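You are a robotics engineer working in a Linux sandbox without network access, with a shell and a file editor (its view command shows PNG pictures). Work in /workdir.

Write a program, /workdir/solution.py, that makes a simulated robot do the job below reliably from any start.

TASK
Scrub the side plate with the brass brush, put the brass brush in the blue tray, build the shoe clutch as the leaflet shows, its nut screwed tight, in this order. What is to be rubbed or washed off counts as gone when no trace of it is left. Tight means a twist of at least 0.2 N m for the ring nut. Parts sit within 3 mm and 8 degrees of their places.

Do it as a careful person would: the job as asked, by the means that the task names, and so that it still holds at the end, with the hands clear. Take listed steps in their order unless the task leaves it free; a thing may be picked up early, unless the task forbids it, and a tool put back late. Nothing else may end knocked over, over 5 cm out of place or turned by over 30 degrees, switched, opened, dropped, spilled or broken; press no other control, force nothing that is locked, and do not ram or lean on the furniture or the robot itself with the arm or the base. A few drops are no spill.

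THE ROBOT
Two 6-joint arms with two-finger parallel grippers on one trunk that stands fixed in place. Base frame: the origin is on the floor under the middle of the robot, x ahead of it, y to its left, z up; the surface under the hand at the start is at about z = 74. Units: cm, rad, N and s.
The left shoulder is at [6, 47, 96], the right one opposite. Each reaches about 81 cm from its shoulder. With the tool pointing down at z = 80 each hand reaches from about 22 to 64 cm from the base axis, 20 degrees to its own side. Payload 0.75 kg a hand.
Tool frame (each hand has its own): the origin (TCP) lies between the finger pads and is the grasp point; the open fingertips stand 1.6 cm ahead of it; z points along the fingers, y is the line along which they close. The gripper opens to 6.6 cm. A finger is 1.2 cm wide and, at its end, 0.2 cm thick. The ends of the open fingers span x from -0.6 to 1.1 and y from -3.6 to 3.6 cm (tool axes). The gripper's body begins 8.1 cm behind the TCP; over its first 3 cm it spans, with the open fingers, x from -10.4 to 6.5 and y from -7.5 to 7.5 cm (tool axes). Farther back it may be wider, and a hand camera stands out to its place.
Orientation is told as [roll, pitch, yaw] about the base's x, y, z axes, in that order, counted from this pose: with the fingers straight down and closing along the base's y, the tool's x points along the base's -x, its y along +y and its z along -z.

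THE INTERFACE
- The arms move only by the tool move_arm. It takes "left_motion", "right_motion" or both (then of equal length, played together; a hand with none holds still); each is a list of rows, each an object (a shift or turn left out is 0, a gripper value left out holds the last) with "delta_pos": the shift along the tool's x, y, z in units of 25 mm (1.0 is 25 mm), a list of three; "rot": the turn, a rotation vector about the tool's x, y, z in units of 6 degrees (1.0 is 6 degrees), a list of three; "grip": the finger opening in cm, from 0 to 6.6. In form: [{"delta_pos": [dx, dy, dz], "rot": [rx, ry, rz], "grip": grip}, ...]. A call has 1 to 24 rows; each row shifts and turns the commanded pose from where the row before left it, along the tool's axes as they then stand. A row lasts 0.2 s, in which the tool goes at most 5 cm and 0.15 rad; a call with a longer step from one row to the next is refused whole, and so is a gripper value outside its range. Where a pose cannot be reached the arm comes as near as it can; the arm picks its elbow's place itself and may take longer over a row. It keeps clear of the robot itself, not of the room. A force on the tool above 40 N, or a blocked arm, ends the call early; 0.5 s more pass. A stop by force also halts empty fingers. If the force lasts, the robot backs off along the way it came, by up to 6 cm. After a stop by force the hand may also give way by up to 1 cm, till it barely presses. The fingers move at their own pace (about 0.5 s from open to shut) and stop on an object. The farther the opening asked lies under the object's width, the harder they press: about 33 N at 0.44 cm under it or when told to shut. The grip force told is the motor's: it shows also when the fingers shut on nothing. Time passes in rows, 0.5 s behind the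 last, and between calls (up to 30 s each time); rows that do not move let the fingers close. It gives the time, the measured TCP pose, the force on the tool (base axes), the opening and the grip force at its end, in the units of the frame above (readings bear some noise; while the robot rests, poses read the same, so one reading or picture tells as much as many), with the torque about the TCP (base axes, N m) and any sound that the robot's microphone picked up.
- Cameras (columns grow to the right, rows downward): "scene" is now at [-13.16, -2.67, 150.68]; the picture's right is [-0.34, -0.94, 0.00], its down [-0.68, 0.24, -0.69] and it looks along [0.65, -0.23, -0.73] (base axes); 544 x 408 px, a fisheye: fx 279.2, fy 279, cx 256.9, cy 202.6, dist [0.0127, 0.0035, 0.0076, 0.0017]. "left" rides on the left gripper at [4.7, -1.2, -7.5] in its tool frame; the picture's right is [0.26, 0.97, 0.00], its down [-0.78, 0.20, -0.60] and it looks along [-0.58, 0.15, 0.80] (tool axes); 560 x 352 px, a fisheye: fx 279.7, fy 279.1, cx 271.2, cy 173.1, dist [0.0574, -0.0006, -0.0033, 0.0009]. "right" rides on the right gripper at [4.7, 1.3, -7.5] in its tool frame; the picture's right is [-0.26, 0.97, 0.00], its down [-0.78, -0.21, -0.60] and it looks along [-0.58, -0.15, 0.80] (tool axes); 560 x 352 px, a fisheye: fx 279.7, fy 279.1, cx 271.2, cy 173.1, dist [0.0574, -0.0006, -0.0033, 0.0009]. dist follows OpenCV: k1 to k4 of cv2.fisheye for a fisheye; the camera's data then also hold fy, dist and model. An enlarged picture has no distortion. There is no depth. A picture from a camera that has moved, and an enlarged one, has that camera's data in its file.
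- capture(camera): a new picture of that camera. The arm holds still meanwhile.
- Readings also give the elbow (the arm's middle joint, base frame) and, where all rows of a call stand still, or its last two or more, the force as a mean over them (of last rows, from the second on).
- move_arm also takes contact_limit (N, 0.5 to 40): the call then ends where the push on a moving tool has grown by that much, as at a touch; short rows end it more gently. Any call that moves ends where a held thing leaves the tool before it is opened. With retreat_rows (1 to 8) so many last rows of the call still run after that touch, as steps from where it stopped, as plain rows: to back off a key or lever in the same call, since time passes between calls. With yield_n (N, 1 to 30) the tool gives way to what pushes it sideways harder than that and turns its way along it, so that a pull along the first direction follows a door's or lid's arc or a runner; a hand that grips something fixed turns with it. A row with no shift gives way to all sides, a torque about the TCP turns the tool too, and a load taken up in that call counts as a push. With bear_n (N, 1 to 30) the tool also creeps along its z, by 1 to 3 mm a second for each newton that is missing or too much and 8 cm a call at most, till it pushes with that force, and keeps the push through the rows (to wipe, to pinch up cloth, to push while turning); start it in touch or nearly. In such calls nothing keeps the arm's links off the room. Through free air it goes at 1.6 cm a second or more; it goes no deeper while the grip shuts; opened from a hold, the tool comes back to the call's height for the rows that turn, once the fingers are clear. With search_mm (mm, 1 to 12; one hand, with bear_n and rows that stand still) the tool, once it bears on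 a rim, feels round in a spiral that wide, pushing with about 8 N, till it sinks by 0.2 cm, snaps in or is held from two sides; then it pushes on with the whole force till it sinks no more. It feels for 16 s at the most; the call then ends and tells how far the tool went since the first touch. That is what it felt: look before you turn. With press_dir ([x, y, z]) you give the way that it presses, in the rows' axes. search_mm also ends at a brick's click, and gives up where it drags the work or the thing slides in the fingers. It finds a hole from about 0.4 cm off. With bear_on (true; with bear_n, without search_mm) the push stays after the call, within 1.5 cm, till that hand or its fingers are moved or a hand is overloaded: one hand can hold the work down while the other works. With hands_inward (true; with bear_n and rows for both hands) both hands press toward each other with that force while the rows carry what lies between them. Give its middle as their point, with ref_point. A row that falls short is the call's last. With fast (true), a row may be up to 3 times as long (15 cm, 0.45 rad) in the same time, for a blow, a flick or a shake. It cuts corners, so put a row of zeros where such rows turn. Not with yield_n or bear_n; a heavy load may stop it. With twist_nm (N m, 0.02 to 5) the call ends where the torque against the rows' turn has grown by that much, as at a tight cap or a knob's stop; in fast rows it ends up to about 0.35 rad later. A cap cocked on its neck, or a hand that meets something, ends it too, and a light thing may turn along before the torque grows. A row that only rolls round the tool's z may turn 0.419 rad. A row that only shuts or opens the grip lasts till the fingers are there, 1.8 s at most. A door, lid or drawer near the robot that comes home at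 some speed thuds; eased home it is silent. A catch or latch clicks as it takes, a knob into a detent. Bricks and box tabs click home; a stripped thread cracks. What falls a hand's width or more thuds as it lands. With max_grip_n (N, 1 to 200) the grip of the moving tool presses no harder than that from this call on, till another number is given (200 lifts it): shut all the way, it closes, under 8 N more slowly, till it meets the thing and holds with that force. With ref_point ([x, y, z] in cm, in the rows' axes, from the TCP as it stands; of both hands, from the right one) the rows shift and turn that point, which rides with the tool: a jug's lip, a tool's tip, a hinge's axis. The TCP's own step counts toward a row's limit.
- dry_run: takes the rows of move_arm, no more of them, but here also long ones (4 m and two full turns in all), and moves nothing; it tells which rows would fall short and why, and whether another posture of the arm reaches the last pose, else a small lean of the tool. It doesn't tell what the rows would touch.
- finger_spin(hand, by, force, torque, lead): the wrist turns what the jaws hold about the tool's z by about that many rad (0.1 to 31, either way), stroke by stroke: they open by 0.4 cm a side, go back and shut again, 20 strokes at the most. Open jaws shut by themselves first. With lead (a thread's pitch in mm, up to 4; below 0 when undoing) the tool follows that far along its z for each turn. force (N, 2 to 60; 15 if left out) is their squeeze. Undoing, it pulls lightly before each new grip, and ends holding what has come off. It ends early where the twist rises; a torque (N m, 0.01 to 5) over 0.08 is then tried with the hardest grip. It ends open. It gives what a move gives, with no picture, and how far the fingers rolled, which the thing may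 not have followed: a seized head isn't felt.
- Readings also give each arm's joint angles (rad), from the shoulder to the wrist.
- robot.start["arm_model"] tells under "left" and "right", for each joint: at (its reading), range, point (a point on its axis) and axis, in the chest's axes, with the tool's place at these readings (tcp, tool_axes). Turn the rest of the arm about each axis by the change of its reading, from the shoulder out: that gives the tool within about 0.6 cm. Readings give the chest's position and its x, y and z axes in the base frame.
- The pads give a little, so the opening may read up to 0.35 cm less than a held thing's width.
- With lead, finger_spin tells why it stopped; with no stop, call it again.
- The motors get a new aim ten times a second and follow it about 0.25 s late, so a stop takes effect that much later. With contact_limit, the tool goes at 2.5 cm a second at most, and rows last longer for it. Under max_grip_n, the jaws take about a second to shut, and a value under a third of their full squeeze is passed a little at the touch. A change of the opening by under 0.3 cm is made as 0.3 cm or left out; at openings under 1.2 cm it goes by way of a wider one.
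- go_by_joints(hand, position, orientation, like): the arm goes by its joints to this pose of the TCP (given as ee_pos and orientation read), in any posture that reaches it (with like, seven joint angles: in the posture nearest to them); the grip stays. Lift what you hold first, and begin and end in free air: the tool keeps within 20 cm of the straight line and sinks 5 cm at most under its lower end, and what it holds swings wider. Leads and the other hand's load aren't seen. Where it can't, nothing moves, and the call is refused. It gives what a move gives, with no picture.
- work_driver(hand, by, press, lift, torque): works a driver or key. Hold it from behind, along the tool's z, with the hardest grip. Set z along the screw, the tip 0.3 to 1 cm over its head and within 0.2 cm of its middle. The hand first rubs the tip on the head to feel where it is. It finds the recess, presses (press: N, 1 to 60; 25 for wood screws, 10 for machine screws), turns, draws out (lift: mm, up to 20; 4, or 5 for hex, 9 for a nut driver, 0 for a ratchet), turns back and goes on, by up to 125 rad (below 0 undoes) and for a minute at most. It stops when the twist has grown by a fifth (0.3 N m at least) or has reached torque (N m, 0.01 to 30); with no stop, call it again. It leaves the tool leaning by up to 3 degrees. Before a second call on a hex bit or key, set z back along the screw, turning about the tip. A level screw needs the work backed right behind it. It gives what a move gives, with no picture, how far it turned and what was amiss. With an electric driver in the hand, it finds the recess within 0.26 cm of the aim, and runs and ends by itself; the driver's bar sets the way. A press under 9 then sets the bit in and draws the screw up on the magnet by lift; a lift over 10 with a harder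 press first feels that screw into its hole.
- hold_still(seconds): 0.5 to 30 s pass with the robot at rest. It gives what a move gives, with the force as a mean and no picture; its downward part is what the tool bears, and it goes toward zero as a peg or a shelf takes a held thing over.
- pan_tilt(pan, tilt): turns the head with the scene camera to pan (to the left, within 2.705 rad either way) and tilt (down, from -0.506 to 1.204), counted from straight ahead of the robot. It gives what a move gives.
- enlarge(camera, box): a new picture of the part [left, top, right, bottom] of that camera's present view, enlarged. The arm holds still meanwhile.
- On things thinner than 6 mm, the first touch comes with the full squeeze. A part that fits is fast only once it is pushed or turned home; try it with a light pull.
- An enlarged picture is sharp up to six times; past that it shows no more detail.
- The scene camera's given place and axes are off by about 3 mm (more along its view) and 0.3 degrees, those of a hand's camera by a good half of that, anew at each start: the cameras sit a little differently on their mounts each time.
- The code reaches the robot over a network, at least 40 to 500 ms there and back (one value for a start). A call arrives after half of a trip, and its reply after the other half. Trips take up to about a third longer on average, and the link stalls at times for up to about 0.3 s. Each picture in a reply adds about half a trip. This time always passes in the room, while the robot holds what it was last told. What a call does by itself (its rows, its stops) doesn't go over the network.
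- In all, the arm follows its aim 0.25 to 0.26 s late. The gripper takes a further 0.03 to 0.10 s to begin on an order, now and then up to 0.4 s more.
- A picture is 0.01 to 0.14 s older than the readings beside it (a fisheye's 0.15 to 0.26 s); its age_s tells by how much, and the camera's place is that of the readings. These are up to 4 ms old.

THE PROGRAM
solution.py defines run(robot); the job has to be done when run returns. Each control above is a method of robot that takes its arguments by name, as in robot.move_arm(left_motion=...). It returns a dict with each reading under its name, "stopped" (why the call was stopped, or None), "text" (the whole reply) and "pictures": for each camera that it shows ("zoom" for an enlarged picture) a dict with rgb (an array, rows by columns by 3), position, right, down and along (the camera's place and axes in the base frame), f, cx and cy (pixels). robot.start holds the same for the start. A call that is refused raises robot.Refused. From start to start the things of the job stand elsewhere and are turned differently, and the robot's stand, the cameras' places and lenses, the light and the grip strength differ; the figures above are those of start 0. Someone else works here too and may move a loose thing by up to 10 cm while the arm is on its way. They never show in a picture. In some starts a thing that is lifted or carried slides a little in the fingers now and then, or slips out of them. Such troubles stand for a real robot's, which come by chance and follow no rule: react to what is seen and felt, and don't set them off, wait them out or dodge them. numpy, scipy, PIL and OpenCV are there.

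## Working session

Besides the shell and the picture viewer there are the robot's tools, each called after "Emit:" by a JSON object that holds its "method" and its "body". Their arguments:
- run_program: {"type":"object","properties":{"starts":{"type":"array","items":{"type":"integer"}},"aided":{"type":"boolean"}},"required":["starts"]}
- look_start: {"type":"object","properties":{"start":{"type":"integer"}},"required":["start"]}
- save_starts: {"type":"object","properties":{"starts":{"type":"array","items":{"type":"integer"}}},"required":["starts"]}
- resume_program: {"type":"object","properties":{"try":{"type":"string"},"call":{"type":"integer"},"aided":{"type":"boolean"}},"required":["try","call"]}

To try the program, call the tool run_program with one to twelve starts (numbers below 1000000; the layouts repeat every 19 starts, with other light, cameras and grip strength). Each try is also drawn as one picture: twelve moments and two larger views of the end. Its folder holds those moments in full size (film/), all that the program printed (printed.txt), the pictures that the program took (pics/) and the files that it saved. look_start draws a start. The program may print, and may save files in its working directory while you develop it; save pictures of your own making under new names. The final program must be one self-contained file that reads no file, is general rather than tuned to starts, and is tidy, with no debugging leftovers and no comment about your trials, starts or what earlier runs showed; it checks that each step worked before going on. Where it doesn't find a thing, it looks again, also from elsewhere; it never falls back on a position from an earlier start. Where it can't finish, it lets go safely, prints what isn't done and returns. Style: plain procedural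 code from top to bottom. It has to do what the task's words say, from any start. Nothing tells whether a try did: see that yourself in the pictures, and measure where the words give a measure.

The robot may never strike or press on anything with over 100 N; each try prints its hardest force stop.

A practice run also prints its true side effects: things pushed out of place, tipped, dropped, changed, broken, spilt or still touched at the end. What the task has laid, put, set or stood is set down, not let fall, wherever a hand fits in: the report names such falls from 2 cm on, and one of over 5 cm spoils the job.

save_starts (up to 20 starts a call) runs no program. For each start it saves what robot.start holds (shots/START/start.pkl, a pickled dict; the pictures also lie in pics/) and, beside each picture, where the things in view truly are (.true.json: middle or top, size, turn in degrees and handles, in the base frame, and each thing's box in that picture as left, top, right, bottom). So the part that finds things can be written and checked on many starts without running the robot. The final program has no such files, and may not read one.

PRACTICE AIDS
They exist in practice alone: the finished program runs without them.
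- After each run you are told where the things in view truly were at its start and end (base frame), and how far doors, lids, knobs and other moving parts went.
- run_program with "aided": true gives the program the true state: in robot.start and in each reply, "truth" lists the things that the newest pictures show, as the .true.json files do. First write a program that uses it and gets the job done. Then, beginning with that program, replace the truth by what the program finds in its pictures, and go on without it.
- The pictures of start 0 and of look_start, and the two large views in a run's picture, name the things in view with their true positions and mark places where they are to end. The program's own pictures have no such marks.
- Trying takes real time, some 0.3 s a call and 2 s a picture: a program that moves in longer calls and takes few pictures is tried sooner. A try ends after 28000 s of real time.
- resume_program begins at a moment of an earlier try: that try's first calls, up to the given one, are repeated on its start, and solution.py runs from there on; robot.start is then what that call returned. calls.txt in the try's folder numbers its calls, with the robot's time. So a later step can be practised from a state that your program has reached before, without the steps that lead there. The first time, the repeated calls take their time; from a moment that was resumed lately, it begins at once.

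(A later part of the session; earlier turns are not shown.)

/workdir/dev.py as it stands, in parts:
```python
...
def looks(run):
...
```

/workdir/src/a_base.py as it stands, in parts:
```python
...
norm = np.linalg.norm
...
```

```bash
cd /workdir && cat t_nut.py | head -30; grep -n "FAILED STEP\|  ! move_arm [a-z]" runs/017_start81/log.txt | cut -c1-200; python3 - <<'EOF'
from dev import *
L=looks('017_start81'); last={}
for n in sorted(L):
    for t in L[n]['truth']:
        if 'centre' in t and t['name'][:5] in ('drive','blue ','shoe '):
            c=np.array(t['centre'])
            if t['name'] not in last or norm(c-last[t['name']])>0.5: print(n,t['name'],c,t.get('yaw')); last[t['name']]=c
EOF
```

```text
import re,glob,numpy as np,sys
for f in sorted(glob.glob('runs/01[3-9]_*/log.txt')+glob.glob('runs/02*/log.txt')):
    L=open(f).read().split('\n')
    idx=[i for i,l in enumerate(L) if '===== screw_nut' in l]
    if len(idx)!=1: continue
    ys=[];tw=[];g=[];res=None
    for l in L[idx[0]:]:
        m=re.search(r"NUT z([\d.]+) \[\('ring nut', \[(.*?)\], ([-\d.]+), \d+\)(?:, \('drive.*?\], ([-\d.]+))?",l)
        if m: ys.append((float(m[1]),float(m[2].split(',')[2]),float(m[3]),float(m[4]) if m[4] else np.nan))
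        m=re.search(r" tz([-\d.]+) g([\d.]+)",l)
        if m and float(m[2])>15: tw.append(float(m[1])); g.append(float(m[2]))
        m=re.search(r"> turn_nut_down ([-\d.]+)",l)
        if m: res=float(m[1])
    if not ys or res is None: continue
    y=np.array(ys); rel=y[:,2]-np.nan_to_num(y[:,3])
    tot=(rel[0]-rel+180)%360-180
    last=[int(round(t)) for t in tot[-14:]]
    print(f[5:-8],f"g{np.mean(g):.1f} growth {res:.2f} z0 {y[0,1]} holder yaw {y[0,3]}>{y[-1,3]}",[t for k,t in enumerate(last) if k==0 or t!=last[k-1]][-5:], len(tw))
188:[132 245] FAILED STEP scrub_plate Failed('the plate does not lie as it did')
196:[137 255]   ! move_arm stopped in row 4 (left hand): the force on the tool passed its limit at 40 N (the readings are from after the stop); the commanded pose is now the measured one 
332:[213 355] FAILED STEP fit_next_part Failed('the shoe 3 is not where it was seen')
532:[326 504]   ! move_arm stopped in row 1 (left hand): the force on the tool passed its limit at 40 N (the readings are from after the stop); the commanded pose is now the measured one 
535:[326 504] FAILED STEP fit_next_part Failed('the fingers shut to 3.6 cm on the plate')
622:[374 568] FAILED STEP fit_next_part Failed('the plate lies 1.0 cm beside and 0.3 cm above its seat')
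663:[399 611] FAILED STEP fit_next_part Failed('the plate lies 1.0 cm beside and 0.6 cm above its seat')
699:[420 651] FAILED STEP fit_next_part Failed('the plate lies 0.9 cm beside and 0.3 cm above its seat')
1098:[651 1079]   ! move_arm stopped in row 14 (right hand): the held thing left the tool; the commanded pose is now the measured one 
1111:[658 1090]   ! move_arm stopped in row 9 (right hand): the held thing left the tool; the commanded pose is now the measured one 
1120:[663 1099]   ! move_arm stopped in row 9 (right hand): the held thing left the tool; the commanded pose is now the measured one 
1147:[678 1126]   ! move_arm stopped in row 14 (right hand): the held thing left the tool; the commanded pose is now the measured one 
1168:[689 1142] FAILED STEP screw_nut Failed('the fingers miss the nut')
1228:[714 1180]   ! move_arm stopped in row 9 (right hand): the held thing left the tool; the commanded pose is now the measured one 
1248:[725 1198]   ! move_arm stopped in row 9 (right hand): the held thing left the tool; the commanded pose is now the measured one 
1261:[732 1210]   ! move_arm stopped in row 14 (right hand): the held thing left the tool; the commanded pose is now the measured one 
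1274:[739 1221]   ! move_arm stopped in row 14 (right hand): the held thing left the tool; the commanded pose is now the measured one 
1287:[746 1234]   ! move_arm stopped in row 15 (right hand): the held thing left the tool; the commanded pose is now the measured one 
1304:[755 1248]   ! move_arm stopped in row 13 (right hand): the held thing left the tool; the commanded pose is now the measured one 
1325:[766 1263]   ! move_arm stopped in row 13 (right hand): the held thing left the tool; the commanded pose is now the measured one 
1342:[775 1276]   ! move_arm stopped in row 14 (right hand): the held thing left the tool; the commanded pose is now the measured one 
1355:[782 1288]   ! move_arm stopped in row 14 (right hand): the held thing left the tool; the commanded pose is now the measured one 
1376:[793 1303]   ! move_arm stopped in row 14 (right hand): the held thing left the tool; the commanded pose is now the measured one 
1389:[800 1316]   ! move_arm stopped in row 14 (right hand): the held thing left the tool; the commanded pose is now the measured one 
1402:[807 1328]   ! move_arm stopped in row 15 (right hand): the held thing left the tool; the commanded pose is now the measured one 
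1415:[814 1340]   ! move_arm stopped in row 15 (right hand): the held thing left the tool; the commanded pose is now the measured one 
1428:[821 1352]   ! move_arm stopped in row 15 (right hand): the held thing left the tool; the commanded pose is now the measured one 
1449:[832 1368]   ! move_arm stopped in row 14 (right hand): the held thing left the tool; the commanded pose is now the measured one 
1462:[839 1380]   ! move_arm stopped in row 13 (right hand): the held thing left the tool; the commanded pose is now the measured one 
1475:[846 1392]   ! move_arm stopped in row 14 (right hand): the held thing left the tool; the commanded pose is now the measured one 
6 blue tray [48.1 20.2 76.1] -90.0
16 shoe clutch board [42.8 -2.  75.4] -90.0
16 drive plate on its holder [48.3 -2.  80.1] -90.0
16 shoe clutch leaflet [73.8 -9.6 87.3] -92.0
35 blue work shirt [68.5 38.8 78.8] None
666 drive plate on its holder [47.9 -2.6 80.1] -91.0
666 shoe clutch board [42.4 -2.5 75.4] -90.0
666 blue tray [47.9 19.7 76.1] -90.0
717 drive plate on its holder [47.4 -3.2 80.1] -92.0
717 shoe clutch board [42.  -2.9 75.4] -91.0
728 blue tray [47.5 19.  76.1] -91.0
735 drive plate on its holder [46.9 -3.9 80.1] -93.0
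735 shoe clutch board [41.6 -3.4 75.4] -91.0
749 drive plate on its holder [46.5 -4.6 80.1] -95.0
749 shoe clutch board [41.2 -3.8 75.4] -91.0
749 blue tray [47.1 18.3 76.1] -91.0
769 drive plate on its holder [46.1 -5.2 80.1] -96.0
778 shoe clutch board [40.7 -4.3 75.4] -92.0
778 blue tray [46.8 17.7 76.1] -92.0
785 drive plate on its holder [45.7 -5.7 80.1] -98.0
803 drive plate on its holder [45.4 -6.4 80.1] -100.0
803 shoe clutch board [40.4 -4.7 75.4] -92.0
817 drive plate on its holder [45.1 -6.9 80.1] -102.0
817 blue tray [46.5 17.2 76.1] -92.0
835 drive plate on its holder [44.7 -7.6 80.1] -104.0
835 shoe clutch board [39.9 -5.1 75.4] -92.0
842 blue tray [46.2 16.7 76.1] -92.0
```

```bash
cd /workdir && grep -n "best_stroke" runs/017_start81/log.txt | cut -c1-150; awk '{n=substr($1,2)+0; if(n>=540&&n<=692)print}' runs/017_start81/log.txt | grep "NUT\|g[123][0-9]\.\|STOP\|FAILED" | sed -E 's/ dq .* F / F /; s/ +/ /g; s/\[ /[/g; s/ \]/]/g; s/ring nut//; s/drive plate//' | cut -c1-175 | head -70
```

```text
880:[526 811] best_stroke
881:[526 811]    -> best_stroke right p40 [  9. -23. -55. -87.] cpu1.9
1178:[695 1149] best_stroke
1179:[695 1149]    -> best_stroke right p40 [  9. -23. -55. -87.] cpu1.8
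[541 841] move r 15 to [47.41 -1.8 86.33] by [0.65 -0.52 0.59] err [0.11 0.27 0.06] F [-3. -7. 0.] w2.66 e0.98 s5 tz0.11 g24.9 
[544 846] NUT z9.23 [('', [48.3, -2.0, 85.0], 179.0, 0), (' ', [48.3, -2.0, 80.1], -90.0, 0)]
[546 852] move r 15 to [47.41 -1.8 86.28] by [0.62 -0.43 0.53] err [0.11 0.27 0.11] F [-3. -7. -1.] w2.66 e0.97 s5 tz0.08 g25.2 
[549 857] NUT z9.18 [('', [48.3, -2.0, 85.0], 82.0, 0), (' ', [48.3, -2.0, 80.1], -90.0, 0)]
[551 862] move r 15 to [47.41 -1.8 86.22] by [0.68 -0.5 0.54] err [0.11 0.28 0.12] F [-2. -6. -1.] w2.66 e0.98 s5 tz0.11 g24.6 
[554 868] NUT z9.12 [('', [48.3, -2.0, 84.9], -16.0, 0), (' ', [48.3, -2.0, 80.1], -90.0, 0)]
[556 873] move r 15 to [47.41 -1.8 86.18] by [0.65 -0.38 0.61] err [0.05 0.28 0.04] F [-2. -7. -1.] w2.68 e0.98 s5 tz0.12 g25.0 
[559 878] NUT z9.08 [('', [48.3, -2.0, 84.9], -114.0, 0), (' ', [48.3, -2.0, 80.1], -90.0, 0)]
[561 884] move r 15 to [47.41 -1.8 86.13] by [0.63 -0.4 0.58] err [0.14 0.27 0.09] F [-2. -6. -2.] w2.66 e0.98 s5 tz0.12 g25.1 
[564 889] NUT z9.03 [('', [48.3, -2.0, 84.8], 146.0, 0), (' ', [48.3, -2.0, 80.1], -90.0, 0)]
[566 894] move r 15 to [47.41 -1.8 86.08] by [0.66 -0.5 0.54] err [0.14 0.28 0.14] F [-2. -6. -0.] w2.68 e0.98 s5 tz0.22 g24.7 
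[569 900] NUT z8.98 [('', [48.3, -2.0, 84.8], 47.0, 0), (' ', [48.3, -2.0, 80.1], -90.0, 0)]
[571 905] move r 15 to [47.41 -1.8 86.04] by [0.64 -0.47 0.59] err [0.01 0.25 0.07] F [-4. -7. -0.] w2.68 e0.99 s5 tz0.14 g25.0 
[574 910] NUT z8.94 [('', [48.3, -2.0, 84.7], -46.0, 0), (' ', [48.3, -2.0, 80.1], -90.0, 0)]
[576 916] move r 15 to [47.41 -1.8 85.99] by [0.64 -0.33 0.59] err [0.02 0.26 0.05] F [-3. -7. 0.] w2.66 e0.99 s5 tz0.16 g25.2 
[579 921] NUT z8.89 [('', [48.3, -2.0, 84.7], -147.0, 0), (' ', [48.3, -2.0, 80.1], -90.0, 0)]
[581 927] move r 15 to [47.41 -1.8 85.94] by [0.64 -0.54 0.59] err [0.12 0.3 0.04] F [-1. -6. 0.] w2.66 e0.98 s5 tz0.16 g25.4 
[584 932] NUT z8.84 [('', [48.3, -2.0, 84.6], 115.0, 0), (' ', [48.3, -2.0, 80.1], -90.0, 0)]
[586 937] move r 15 to [47.41 -1.8 85.9] by [0.64 -0.33 0.68] err [0.04 0.25 -0.04] F [-4. -8. -3.] w2.68 e0.98 s5 tz0.18 g25.4 
[589 942] NUT z8.80 [('', [48.3, -2.0, 84.6], 15.0, 0), (' ', [48.3, -2.0, 80.1], -90.0, 0)]
[591 948] move r 15 to [47.41 -1.8 85.85] by [0.58 -0.35 0.63] err [0.1 0.28 0.04] F [-4. -8. -0.] w2.68 e0.97 s5 tz0.12 g24.6 
[594 953] NUT z8.75 [('', [48.3, -2.0, 84.5], -84.0, 0), (' ', [48.3, -2.0, 80.1], -90.0, 0)]
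[596 959] move r 15 to [47.41 -1.8 85.8] by [0.63 -0.37 0.61] err [0.09 0.27 0.02] F [-5. -8. -0.] w2.66 e0.98 s5 tz0.11 g24.9 
[599 964] NUT z8.70 [('', [48.3, -2.0, 84.5], 175.0, 0), (' ', [48.3, -2.0, 80.1], -90.0, 0)]
[601 970] move r 15 to [47.41 -1.8 85.76] by [0.63 -0.44 0.66] err [0.18 0.28 -0.02] F [-1. -7. -2.] w2.66 e0.98 s5 tz0.12 g25.0 
[604 975] NUT z8.66 [('', [48.3, -2.0, 84.4], 75.0, 0), (' ', [48.3, -2.0, 80.1], -90.0, 0)]
[606 981] move r 15 to [47.41 -1.8 85.7] by [0.66 -0.42 0.55] err [0.12 0.27 0.12] F [-4. -9. 0.] w2.66 e0.97 s5 tz0.19 g25.3 
[609 986] NUT z8.60 [('', [48.3, -2.0, 84.4], -22.0, 0), (' ', [48.3, -2.0, 80.1], -90.0, 0)]
[611 992] move r 15 to [47.41 -1.8 85.65] by [0.66 -0.46 0.54] err [0.17 0.27 0.13] F [-2. -6. -3.] w2.66 e0.98 s5 tz0.26 g24.4 
[614 997] NUT z8.55 [('', [48.3, -2.0, 84.3], -122.0, 0), (' ', [48.3, -2.0, 80.1], -90.0, 0)]
[616 1003] move r 15 to [47.41 -1.8 85.59] by [0.64 -0.35 0.59] err [0.07 0.27 0.05] F [-5. -9. 1.] w2.65 e0.98 s5 tz0.14 g25.0 
[619 1008] NUT z8.49 [('', [48.3, -2.0, 84.3], 139.0, 0), (' ', [48.3, -2.0, 80.1], -90.0, 0)]
[621 1014] move r 15 to [47.41 -1.8 85.55] by [0.66 -0.51 0.59] err [0.16 0.3 0.07] F [-3. -6. -2.] w2.66 e0.98 s5 tz0.13 g24.9 
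[624 1019] NUT z8.44 [('', [48.3, -2.0, 84.2], 40.0, 0), (' ', [48.3, -2.0, 80.1], -90.0, 0)]
[626 1025] move r 15 to [47.41 -1.8 85.5] by [0.63 -0.34 0.6] err [0.11 0.26 0.07] F [-4. -8. -2.] w2.66 e0.98 s5 tz0.22 g25.3 
[629 1030] NUT z8.40 [('', [48.3, -2.0, 84.2], -61.0, 0), (' ', [48.3, -2.0, 80.1], -90.0, 0)]
[631 1036] move r 15 to [47.41 -1.8 85.44] by [0.66 -0.48 0.6] err [0.2 0.29 0.05] F [-2. -7. -1.] w2.65 e0.97 s5 tz0.09 g25.2 
[634 1041] NUT z8.34 [('', [48.3, -2.0, 84.1], -161.0, 0), (' ', [48.3, -2.0, 80.1], -90.0, 0)]
[636 1047] move r 15 to [47.41 -1.8 85.39] by [0.64 -0.41 0.55] err [0.17 0.28 0.12] F [-4. -8. -1.] w2.66 e0.98 s5 tz0.12 g24.7 
[639 1052] NUT z8.29 [('', [48.3, -2.0, 84.1], 101.0, 0), (' ', [48.3, -2.0, 80.1], -90.0, 0)]
[641 1058] move r 15 to [47.41 -1.8 85.33] by [0.74 -0.55 0.4] err [0.28 0.26 0.27] F [-2. -9. 0.] w2.61 e0.97 s5 tz0.07 g24.6 
[644 1063] NUT z8.23 [('', [48.3, -2.0, 84.0], 2.0, 0), (' ', [48.3, -2.0, 80.1], -90.0, 0)]
[646 1068] move r 15 to [47.41 -1.8 85.29] by [0.7 -0.62 0.45] err [0.24 0.23 0.22] F [-3. -8. 1.] w2.63 e0.98 s5 tz0.25 g25.6 
[649 1073] NUT z8.20 [('', [48.3, -2.0, 84.0], -89.0, 0), (' ', [48.3, -2.0, 80.1], -90.0, 0)]
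[651 1079] move r 15 to [47.41 -1.8 85.25] by [0.72 -0.76 0.42] err [0.79 0.43 1.06] F [-2. -3. -0.] w0.00 e1.14 s4 tz0.01 g19.7 STOP
[654 1083] NUT z8.20 [('', [48.1, -2.2, 84.0], -96.0, 0), (' ', [48.1, -2.2, 80.1], -90.0, 0)]
[656 1085] NUT z8.20 [('', [48.1, -2.2, 84.0], -96.0, 0), (' ', [48.1, -2.2, 80.1], -90.0, 0)]
[658 1090] move r 15 to [47.41 -1.8 85.25] by [0.68 -0.71 0.26] err [-0.12 0.79 0.99] F [-2. 0. -0.] w0.00 e1.24 s4 tz0.01 g19.1 STOP
[661 1094] NUT z8.20 [('', [48.0, -2.4, 84.0], -96.0, 0), (' ', [48.0, -2.4, 80.1], -91.0, 0)]
[663 1099] move r 15 to [47.41 -1.8 85.25] by [0.77 -0.9 0.42] err [-0.2 0.9 0.9] F [-4. -2. -1.] w0.00 e1.25 s4 tz-0.01 g19.2 STOP
[666 1104] NUT z8.20 [('', [47.9, -2.6, 84.0], -96.0, 0), (' ', [47.9, -2.6, 80.1], -91.0, 0)]
[668 1105] NUT z8.20 [('', [47.9, -2.6, 84.0], -96.0, 0), (' ', [47.9, -2.6, 80.1], -91.0, 0)]
[672 1113] NUT z8.20 [('', [47.9, -2.6, 84.0], -96.0, 0), (' ', [47.9, -2.6, 80.1], -91.0, 0)]
[676 1121] NUT z8.20 [('', [47.9, -2.6, 84.0], -96.0, 0), (' ', [47.9, -2.6, 80.1], -91.0, 0)]
[678 1126] move r 15 to [47.41 -1.8 85.25] by [0.67 -0.64 0.4] err [0.61 0.52 1.03] F [0. 1. 0.] w0.00 e1.19 s4 tz-0.21 g17.3 STOP
[681 1131] NUT z8.20 [('', [47.6, -2.9, 84.0], -97.0, 0), (' ', [47.6, -2.9, 80.1], -91.0, 0)]
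[683 1133] NUT z8.20 [('', [47.6, -2.9, 84.0], -97.0, 0), (' ', [47.6, -2.9, 80.1], -91.0, 0)]
[687 1140] NUT z8.20 [('', [47.6, -2.9, 84.0], -97.0, 0), (' ', [47.6, -2.9, 80.1], -91.0, 0)]
[689 1142] turn_nut_down FAILED the fingers miss the nut
[689 1142] FAILED STEP screw_nut Failed('the fingers miss the nut')
```

```bash
cd /workdir; ls; wc -l src/*.py; cp -r src src_bak11
```

```text
build.py
dev.py
e1.py
e2.py
e3.py
e4.py
ed.py
exp1.py
exp2.py
exp3.py
exp4.py
exp5.py
exp6.py
explore1.py
explore2.py
explore3.py
explore4.py
fake.py
g
g_brush.py
g_finger.py
g_holder.py
g_rest.py
geo.py
lg.sh
lib0.py
log_tail.py
mkstate.py
mont.py
pics
runs
shots
show.py
sol_014.py
sol_016.py
solution.py
src
src_bak10
src_bak3
src_bak4
src_bak5
src_bak6
src_bak7
src_bak8
src_bak9
start0
state.py
t.py
t2.py
t_b9.py
t_bchain.py
t_drum.py
t_first.py
t_l9.py
t_n1.py
t_n2.py
t_n3.py
t_n4.py
t_n5.py
t_n6.py
t_n7.py
t_n8.py
t_nut.py
t_p1.py
t_p2.py
t_p3.py
t_p4.py
t_plan.py
t_plan2.py
t_r1.py
t_resurvey.py
t_rub.py
t_s2.py
t_s3.py
t_sect.py
t_see.py
t_sh.py
t_state.py
t_survey.py
t_take.py
t_tr.py
t_tray.py
t_trunk.py
t_tw.py
tail_sab.py
v
which.py
   105 src/a_base.py
   170 src/b_shapes.py
   210 src/c_vision.py
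   254 src/d_arm.py
   353 src/e_survey.py
   350 src/f_plan.py
   336 src/g_hands.py
   111 src/h_scrub.py
   304 src/i_build.py
    55 src/y_main.py
  2248 total
```

```bash
cd /workdir; cat src/i_build.py
```

```text
# ---------------------------------------------------------------- building the clutch

SHAFT_STEP, THREAD_PITCH, NUT_OPENING = 8.04, 0.175, 4.6
TIGHT = 0.2  # N m


def at_height(goal, z):
    return raised_by(goal, pose_of("holder")[2, 3] + z - goal[2, 3])


def misfit(name, goal):
    """How far beside and how far above their places the holes of a part are, at the worst."""
    holes = HOLES[world[name][0]["name"]]
    error = apply(pose_of(name), holes) - apply(goal, holes)
    return norm(error[:, :2], axis=1).max(), error[:, 2].max()


def hover(robot, hand, goal, look, tolerance):
    """Bring the load to a pose in free air, correcting by sight till its holes are in line."""
    for _ in range(5):
        settle(robot, hand, load_to(hand, goal))
        look()
        if misfit(arms[hand]["holds"], goal)[0] < tolerance:
            break


def sink(robot, hand, goal, look):
    """Lower the load straight down, then if need be toward the goal and harder. Gives whether it went down."""
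    name = arms[hand]["holds"]
    for harder in (False, True):
        above = (pose_of(name) - goal)[2, 3]
        aim = raised_by(goal, max(above - 0.9, -0.3)) if harder else raised_by(pose_of(name), -above)
        follow(robot, hand, straight(tool_pose(hand), load_to(hand, aim), 0.35))
        look()
        if misfit(name, goal)[1] < 0.3:
            return True
    return False


def slip_over(robot, hand, goal, top, depth, look, tolerance=0.07):
    """Bring the holes of the load over pins that end at height top, and so deep onto them."""
    for _ in range(4):
        hover(robot, hand, at_height(goal, top + 0.4), look, tolerance)
        if sink(robot, hand, at_height(goal, top - depth), look):
            return
        follow(robot, hand, [raised_by(tool_pose(hand), 0.5)])
    raise Failed(f"the {arms[hand]['holds']} does not go on")


def approach_holder(robot, hand, goal):
    travel(robot, hand, viewpoint(hand, load_to(hand, goal)))
    look_at(robot, hand, "holder", 2.5)
    travel(robot, hand, load_to(hand, goal))
    look_at(robot, hand, "holder", 0.8)


def check_seat(robot, hand, name, seat):
    """Look whether a part that was let go lies in its seat, and count it as built if so."""
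    count_as_built(name, seat)
    picture = hand_picture(robot, hand, middle_of("holder"), 7)
    seen, _ = fit(picture, world["holder"][0], [pose_of("holder")], 0.8, (), (0.5, 0.05))
    count_as_loose(name)
    picture = seen_from(picture, pose_of("holder") @ inverse(seen) @ camera_pose(picture))
    world[name] = (LOOSE[name], see_thing(picture, hand, name, 0.8))
    beside, above = misfit(name, seat)
    if beside > 0.2 or not -0.5 < above < 0.2:
        raise Failed(f"the {name} lies {beside:.1f} cm beside and {above:.1f} cm above its seat")
    count_as_built(name, seat)


def fit_shoe(robot, name):
    hand, goal = fetch(robot, name, [raised_by(seat, 0.6) for seat in seats_for(name)], GRASPS["shoe"], 3.0)

    def look():
        look_at(robot, hand, "holder")

    approach_holder(robot, hand, at_height(goal, PIN_TOP + 1.3))
    slip_over(robot, hand, goal, PIN_TOP, 0.7, look)
    if not any(sink(robot, hand, goal, look) or tries and misfit(name, goal)[0] < 0.12 for tries in range(3)):
        raise Failed(f"the {name} does not go on its second pin")
    let_go(robot, hand, 0.7)
    check_seat(robot, hand, name, at_height(goal, DISC_TOP))


def rub_plate_home(robot):
    """Slide a plate that lies on the ends of the pins about under the fingertips, till its holes find them."""
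    pose = pose_of("plate")
    seat = min((on_holder(PIN_TOP, a) for a in (0, 120, 240)), key=lambda seat: norm(seat - pose))
    shift, yaw = (seat - pose)[:3, 3] * [1, 1, 0], wrap(yaw_of(seat) - yaw_of(pose))
    ease = {hand: np.minimum(*(grasp_ease(hand, "plate", place, FINGERTIPS_ON_PLATE) for place in (pose, seat))) for hand in HANDS}
    hand, k = max(itertools.product(HANDS, range(len(ease["left"]))), key=lambda way: ease[way[0]][way[1]] - FINGERTIPS_ON_PLATE["cost"][way[1]])
    if ease[hand][k] < -0.3:
        raise Failed("no hand can reach the plate on the pins")
    tool = raised_by(reach_for(robot, hand, "plate", some(FINGERTIPS_ON_PLATE, k)), -0.3)
    pressing, path = raised_by(tool, feel_down(robot, hand, tool) - 0.4), []
    for share in np.linspace(0, 1, 72):
        lined_up, swell = min(6 * share, 1), np.sin(np.pi * share)
        turned = turned_about(pressing, middle_of("plate"), (lined_up * yaw + swell * rad(6) * np.sin(27 * share)) * UP)
        path.append(shifted(turned, lined_up * shift + polar(0.6 * swell, 6 * 360 * share)))
    follow(robot, hand, path)
    let_go(robot, hand, 0)
    check_seat(robot, hand, "plate", at_height(seat, PLATE_SEAT))


def fit_plate(robot):
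    """Bring the tipped plate over the shaft and onto the pin beside the fingers; let go, it drops on the others."""
    if norm((middle_of("plate") - middle_of("holder"))[:2]) < 1.8 and lean_of(pose_of("plate")) < rad(20):
        return rub_plate_home(robot)
    hand, seat = fetch(robot, "plate", [on_holder(SHAFT_TOP + 1, a) for a in (0, 120, 240)], GRASPS["plate"], 0.5)
    outward = unit(apply(seat @ inverse(arms[hand]["in_hand"]), TIP) * [1, 1, 0] - seat[:3, 3] * [1, 1, 0])
    pin = max(apply(seat, HOLES["plate"]), key=lambda hole: hole @ outward)
    goal = turned_about(seat, pin, rad(PLATE_TIP) * np.cross(UP, outward))

    def look():
        look_at(robot, hand, "holder")

    approach_holder(robot, hand, at_height(goal, SHAFT_TOP + 1.5))
    hover(robot, hand, at_height(goal, SHAFT_TOP + 0.8), look, 0.3)
    go(robot, hand, load_to(hand, at_height(goal, PIN_TOP + 2)))
    look()
    slip_over(robot, hand, goal, PIN_TOP + (goal - seat)[2, 3], 0.5, look)
    let_go(robot, hand, 0.7)
    check_seat(robot, hand, "plate", at_height(seat, PLATE_SEAT))


def fit_drum(robot):
    """The drum hides the shaft from the hand that holds it, so the other hand watches from the side.

    The arm cannot raise it out there, so it comes from above and from the shoulder's side, and only sinks."""
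    hand, goal = fetch(robot, "drum", [on_holder(DRUM_SEAT, a) for a in range(0, 360, 10)], GRASPS["drum"], 9.0)
    watcher, inward = other(hand), polar(-1, np.degrees(bearing(hand, goal[:3, 3])))

    def look(reach=0.6):
        check_load(hand)
        picture = hand_picture(robot, watcher, middle_of("drum"), 9)
        arms[hand]["in_hand"] = inverse(tool_pose(hand)) @ see_thing(picture, watcher, "drum", reach)
        carry_along(hand)

    def over_shaft(short, height):
        return load_to(hand, shifted(at_height(goal, SHAFT_TOP + height), short * inward))

    stations = [] if is_on_shaft("drum") else [(0.7, 3.0), (0.2, 2.0), (0, 1.2), (0, 0.6)]
    if stations:
        travel(robot, hand, over_shaft(2.5, 4.0))
    aim_camera(robot, watcher, middle_of("holder") + 3 * UP, rad(20), 29)
    for reach in (3.0, 0.4):
        look_at(robot, watcher, "holder", reach)
    look(2.5 if stations else 1.0)
    for short, height in stations:
        go(robot, hand, over_shaft(short, height))
        look(0.9)
    for z in (SHAFT_TOP - 1.0, SHAFT_STEP - 1.0, DRUM_SEAT + 1.8, DRUM_SEAT):
        if (pose_of("drum") - at_height(goal, z))[2, 3] > 0 and not any(sink(robot, hand, at_height(goal, z), look) for _ in range(4)):
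            break
    if not is_on_shaft("drum"):
        raise Failed("the drum does not go on")
    let_go(robot, hand)
    check_seat(robot, watcher, "drum", goal)


def fit_nut(robot):
    """Set the nut on the end of the shaft, till it rests on the thread.

    Its faces look alike, but only one takes the thread; upside down, it slides on down to the drum."""
    if is_on_shaft("nut") and middle_of("nut")[2] < on_holder(THREAD_TOP)[2, 3]:
        world["nut"] = (NUT, posed_at(NUT, middle_of("nut"), OVERTURNED))
        done.add("finding the nut's top")
    either_way = "finding the nut's top" not in done and lean_of(pose_of("nut")) > rad(60)
    ways = (UPRIGHT, OVERTURNED) if either_way else (UPRIGHT,)
    goals = [on_holder(THREAD_TOP + NUT_HEIGHT / 2, a) @ posed_at(NUT, O, way) for a in range(0, 360, 10) for way in ways]
    hand, goal = fetch(robot, "nut", goals, GRASPS["nut"], 2.5)
    if goal[2, 2] < 0:
        flip = posed_at(NUT, NUT["middle"], OVERTURNED)
        goal, arms[hand]["in_hand"] = goal @ flip, arms[hand]["in_hand"] @ flip
        carry_along(hand)

    def look():
        look_at(robot, hand, "holder")

    approach_holder(robot, hand, at_height(goal, SHAFT_TOP + 1.6))
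    slip_over(robot, hand, goal, SHAFT_TOP, 0.7, look)
    let_go(robot, hand)
    check_seat(robot, hand, "nut", goal)


def fit_next_part(robot):
    wanted = [name for name in LOOSE if name not in built and seats_for(name)]
    name = min(wanted, key=lambda name: norm(middle_of(name) - middle_of("holder")) if name in world else np.inf)
    search_for(robot, name)
    if name in SHOES and name not in built:
        fit_shoe(robot, name)
    elif name not in built:
        {"plate": fit_plate, "drum": fit_drum, "nut": fit_nut}[name](robot)


def best_stroke(nut):
    """The hand and grasp with the most room to turn the nut, and four yaws of the nut along their stroke."""
    yaws, strokes = rad(np.arange(-270, 270, 3)), []
    poses = np.array([frame(nut[:3, 3], rot_z(yaw)) for yaw in yaws])
    things = things_near(nut[:3, 3], 30, but=["nut"])
    for hand, (grasp, _, _) in itertools.product(HANDS, pinches(0.5 * UP, polar(1, 0), 0, (33, 40, 45, 50, 55))):
        fingers, body = hand_gaps(poses @ grasp, OPEN, things)
        elbow = joints_for(hand, as_read(hand, poses @ grasp))[:, 2]
        free = (joint_room(hand, poses @ grasp) > 0.03) & (elbow > 0.6) & (fingers > 0.2) & (body > 1.5)
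        for is_free, run in itertools.groupby(range(len(yaws)), free.__getitem__):
            run = yaws[list(run)]
            if is_free and len(run) > 5:
                stations = run.mean() + min(np.ptp(run), rad(96)) * np.linspace(0.5, -0.5, 4)
                strokes.append((min(len(run), 50) - 10 * grasp[2, 2] - 10 * (grasp[2, 0] > 0), hand, grasp, stations))
    if not strokes:
        raise Failed("no hand can turn the nut")
    return max(strokes, key=lambda stroke: stroke[0])[1:]


def turn_nut_down(robot, heights):
    """Turn the nut stroke by stroke about its own axis, noting its height, till the pads slip on it at its seat.

    Gives by how much the twist has grown there."""
    hand, grasp, yaws = best_stroke(on_holder(NUT_SEAT))
    arm, errors = arms[hand], {}

    def tool(yaw, rise=0.0):
        return frame(on_holder(heights[-1] + rise)[:3, 3], rot_z(yaw)) @ grasp

    def swing(stations, rise):
        """The way round the nut by these yaws; the arm's error differs from one to the next."""
        marks, path = [arm["read"] @ inverse(grasp)], []
        for yaw in stations:
            arm.update(errors.get(yaw, {}))
            marks.append(as_read(hand, tool(yaw, rise)) @ inverse(grasp))
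        for start, end in zip(marks, marks[1:]):
            count = rows_between(start, end, swing=0.135)
            path += [as_true(hand, between(start, end, k / count) @ grasp) for k in range(1, count + 1)]
        return path

    def look(yaw, reach):
        """Note the arm's error at a yaw; a change of it means that the holder has crept, and holds for all yaws."""
        picture = look_at(robot, hand, "holder", reach)
        if yaw in errors:
            creep = arm["offset"] - errors[yaw]["offset"]
            errors.update({key: dict(error, offset=error["offset"] + creep) for key, error in errors.items()})
        errors[yaw] = dict(offset=arm["offset"], twist=arm["twist"])
        return picture

    def measure(picture, span):
        """How much higher than expected the nut is seen."""
        found = fit_above(picture, NUT, on_holder(heights[-1]), np.arange(-span, span + 0.01, 0.025))
        return found[0] if found else 0.0

    park(robot, other(hand))
    travel(robot, hand, backed_off(tool(yaws[0]), 3.5), NUT_OPENING)
    look_at(robot, hand, "holder", 2.5)
    go(robot, hand, tool(yaws[0], 0.9))
    rises = []
    for yaw in yaws:
        move(robot, hand, swing([yaw], 0.9))
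        rises.append(measure(look(yaw, 1.5), 1.2))
    if heights[-1] > THREAD_TOP - 0.15 and abs(np.median(rises)) > 0.5:
        raise Failed("the nut does not rest on the thread")
    heights[-1] = max(heights[-1] + np.median(rises), NUT_SEAT)
    twists, growth, stations, turned, misses = [], [], yaws, 0.0, 0
    while len(growth) < 16 and not (len(growth) > 5 and min(growth[-4:]) > 0.22):
        move(robot, hand, swing(stations[::-1][1:], 0.0))
        heights[-1] = max(heights[-1] + 0.5 * measure(look(stations[0], 0.9), 0.3), NUT_SEAT)
        for _ in range(3):
            if norm((tool_pose(hand) - tool(stations[0]))[:3, 3]) > 0.2:
                follow(robot, hand, [tool(stations[0])])
                look(stations[0], 0.6)
        set_grip(robot, hand, 0)
        if 2.2 < arm["width"] < 3.1:
            advance = THREAD_PITCH * np.ptp(stations) / (2 * np.pi)
            follow(robot, hand, swing(stations[1:], -advance - 0.05))
            turned, twist = turned + advance, arm["torque"][2]
            heights.append(max(heights[-1] - advance, NUT_SEAT))
            world["nut"] = (NUT, on_holder(heights[-1]))
            if heights[-1] < NUT_SEAT + 0.3 and twists:
                growth.append(twist - np.median(twists))
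            else:
                twists.append(twist)
        else:
            misses += 1
        set_grip(robot, hand, NUT_OPENING)
        if misses > 3:
            raise Failed("the fingers miss the nut")
        if turned > 2.5 or turned > 0.5 and heights[-1] > THREAD_TOP - 0.2:
            raise Failed("the nut does not come down the thread")
        stations = yaws[2:] if growth and growth[-1] > 0.13 and heights[-1] < NUT_SEAT + 0.15 else yaws
    let_go(robot, hand, 0.4)
    return sorted(growth)[-2]


def screw_nut(robot):
    """While it is turned the nut counts as loose; after a trouble it stays so unless it has taken the thread."""
    heights = [built["nut"][1][2, 3]]
    count_as_loose("nut")
    try:
        if turn_nut_down(robot, heights) < TIGHT:
            doubts.append("the nut is down on the drum, but the twist was not felt to grow enough")
        done.add("tightening")
    finally:
        if heights[-1] < THREAD_TOP - 0.2:
            count_as_built("nut", on_holder(heights[-1]))
```

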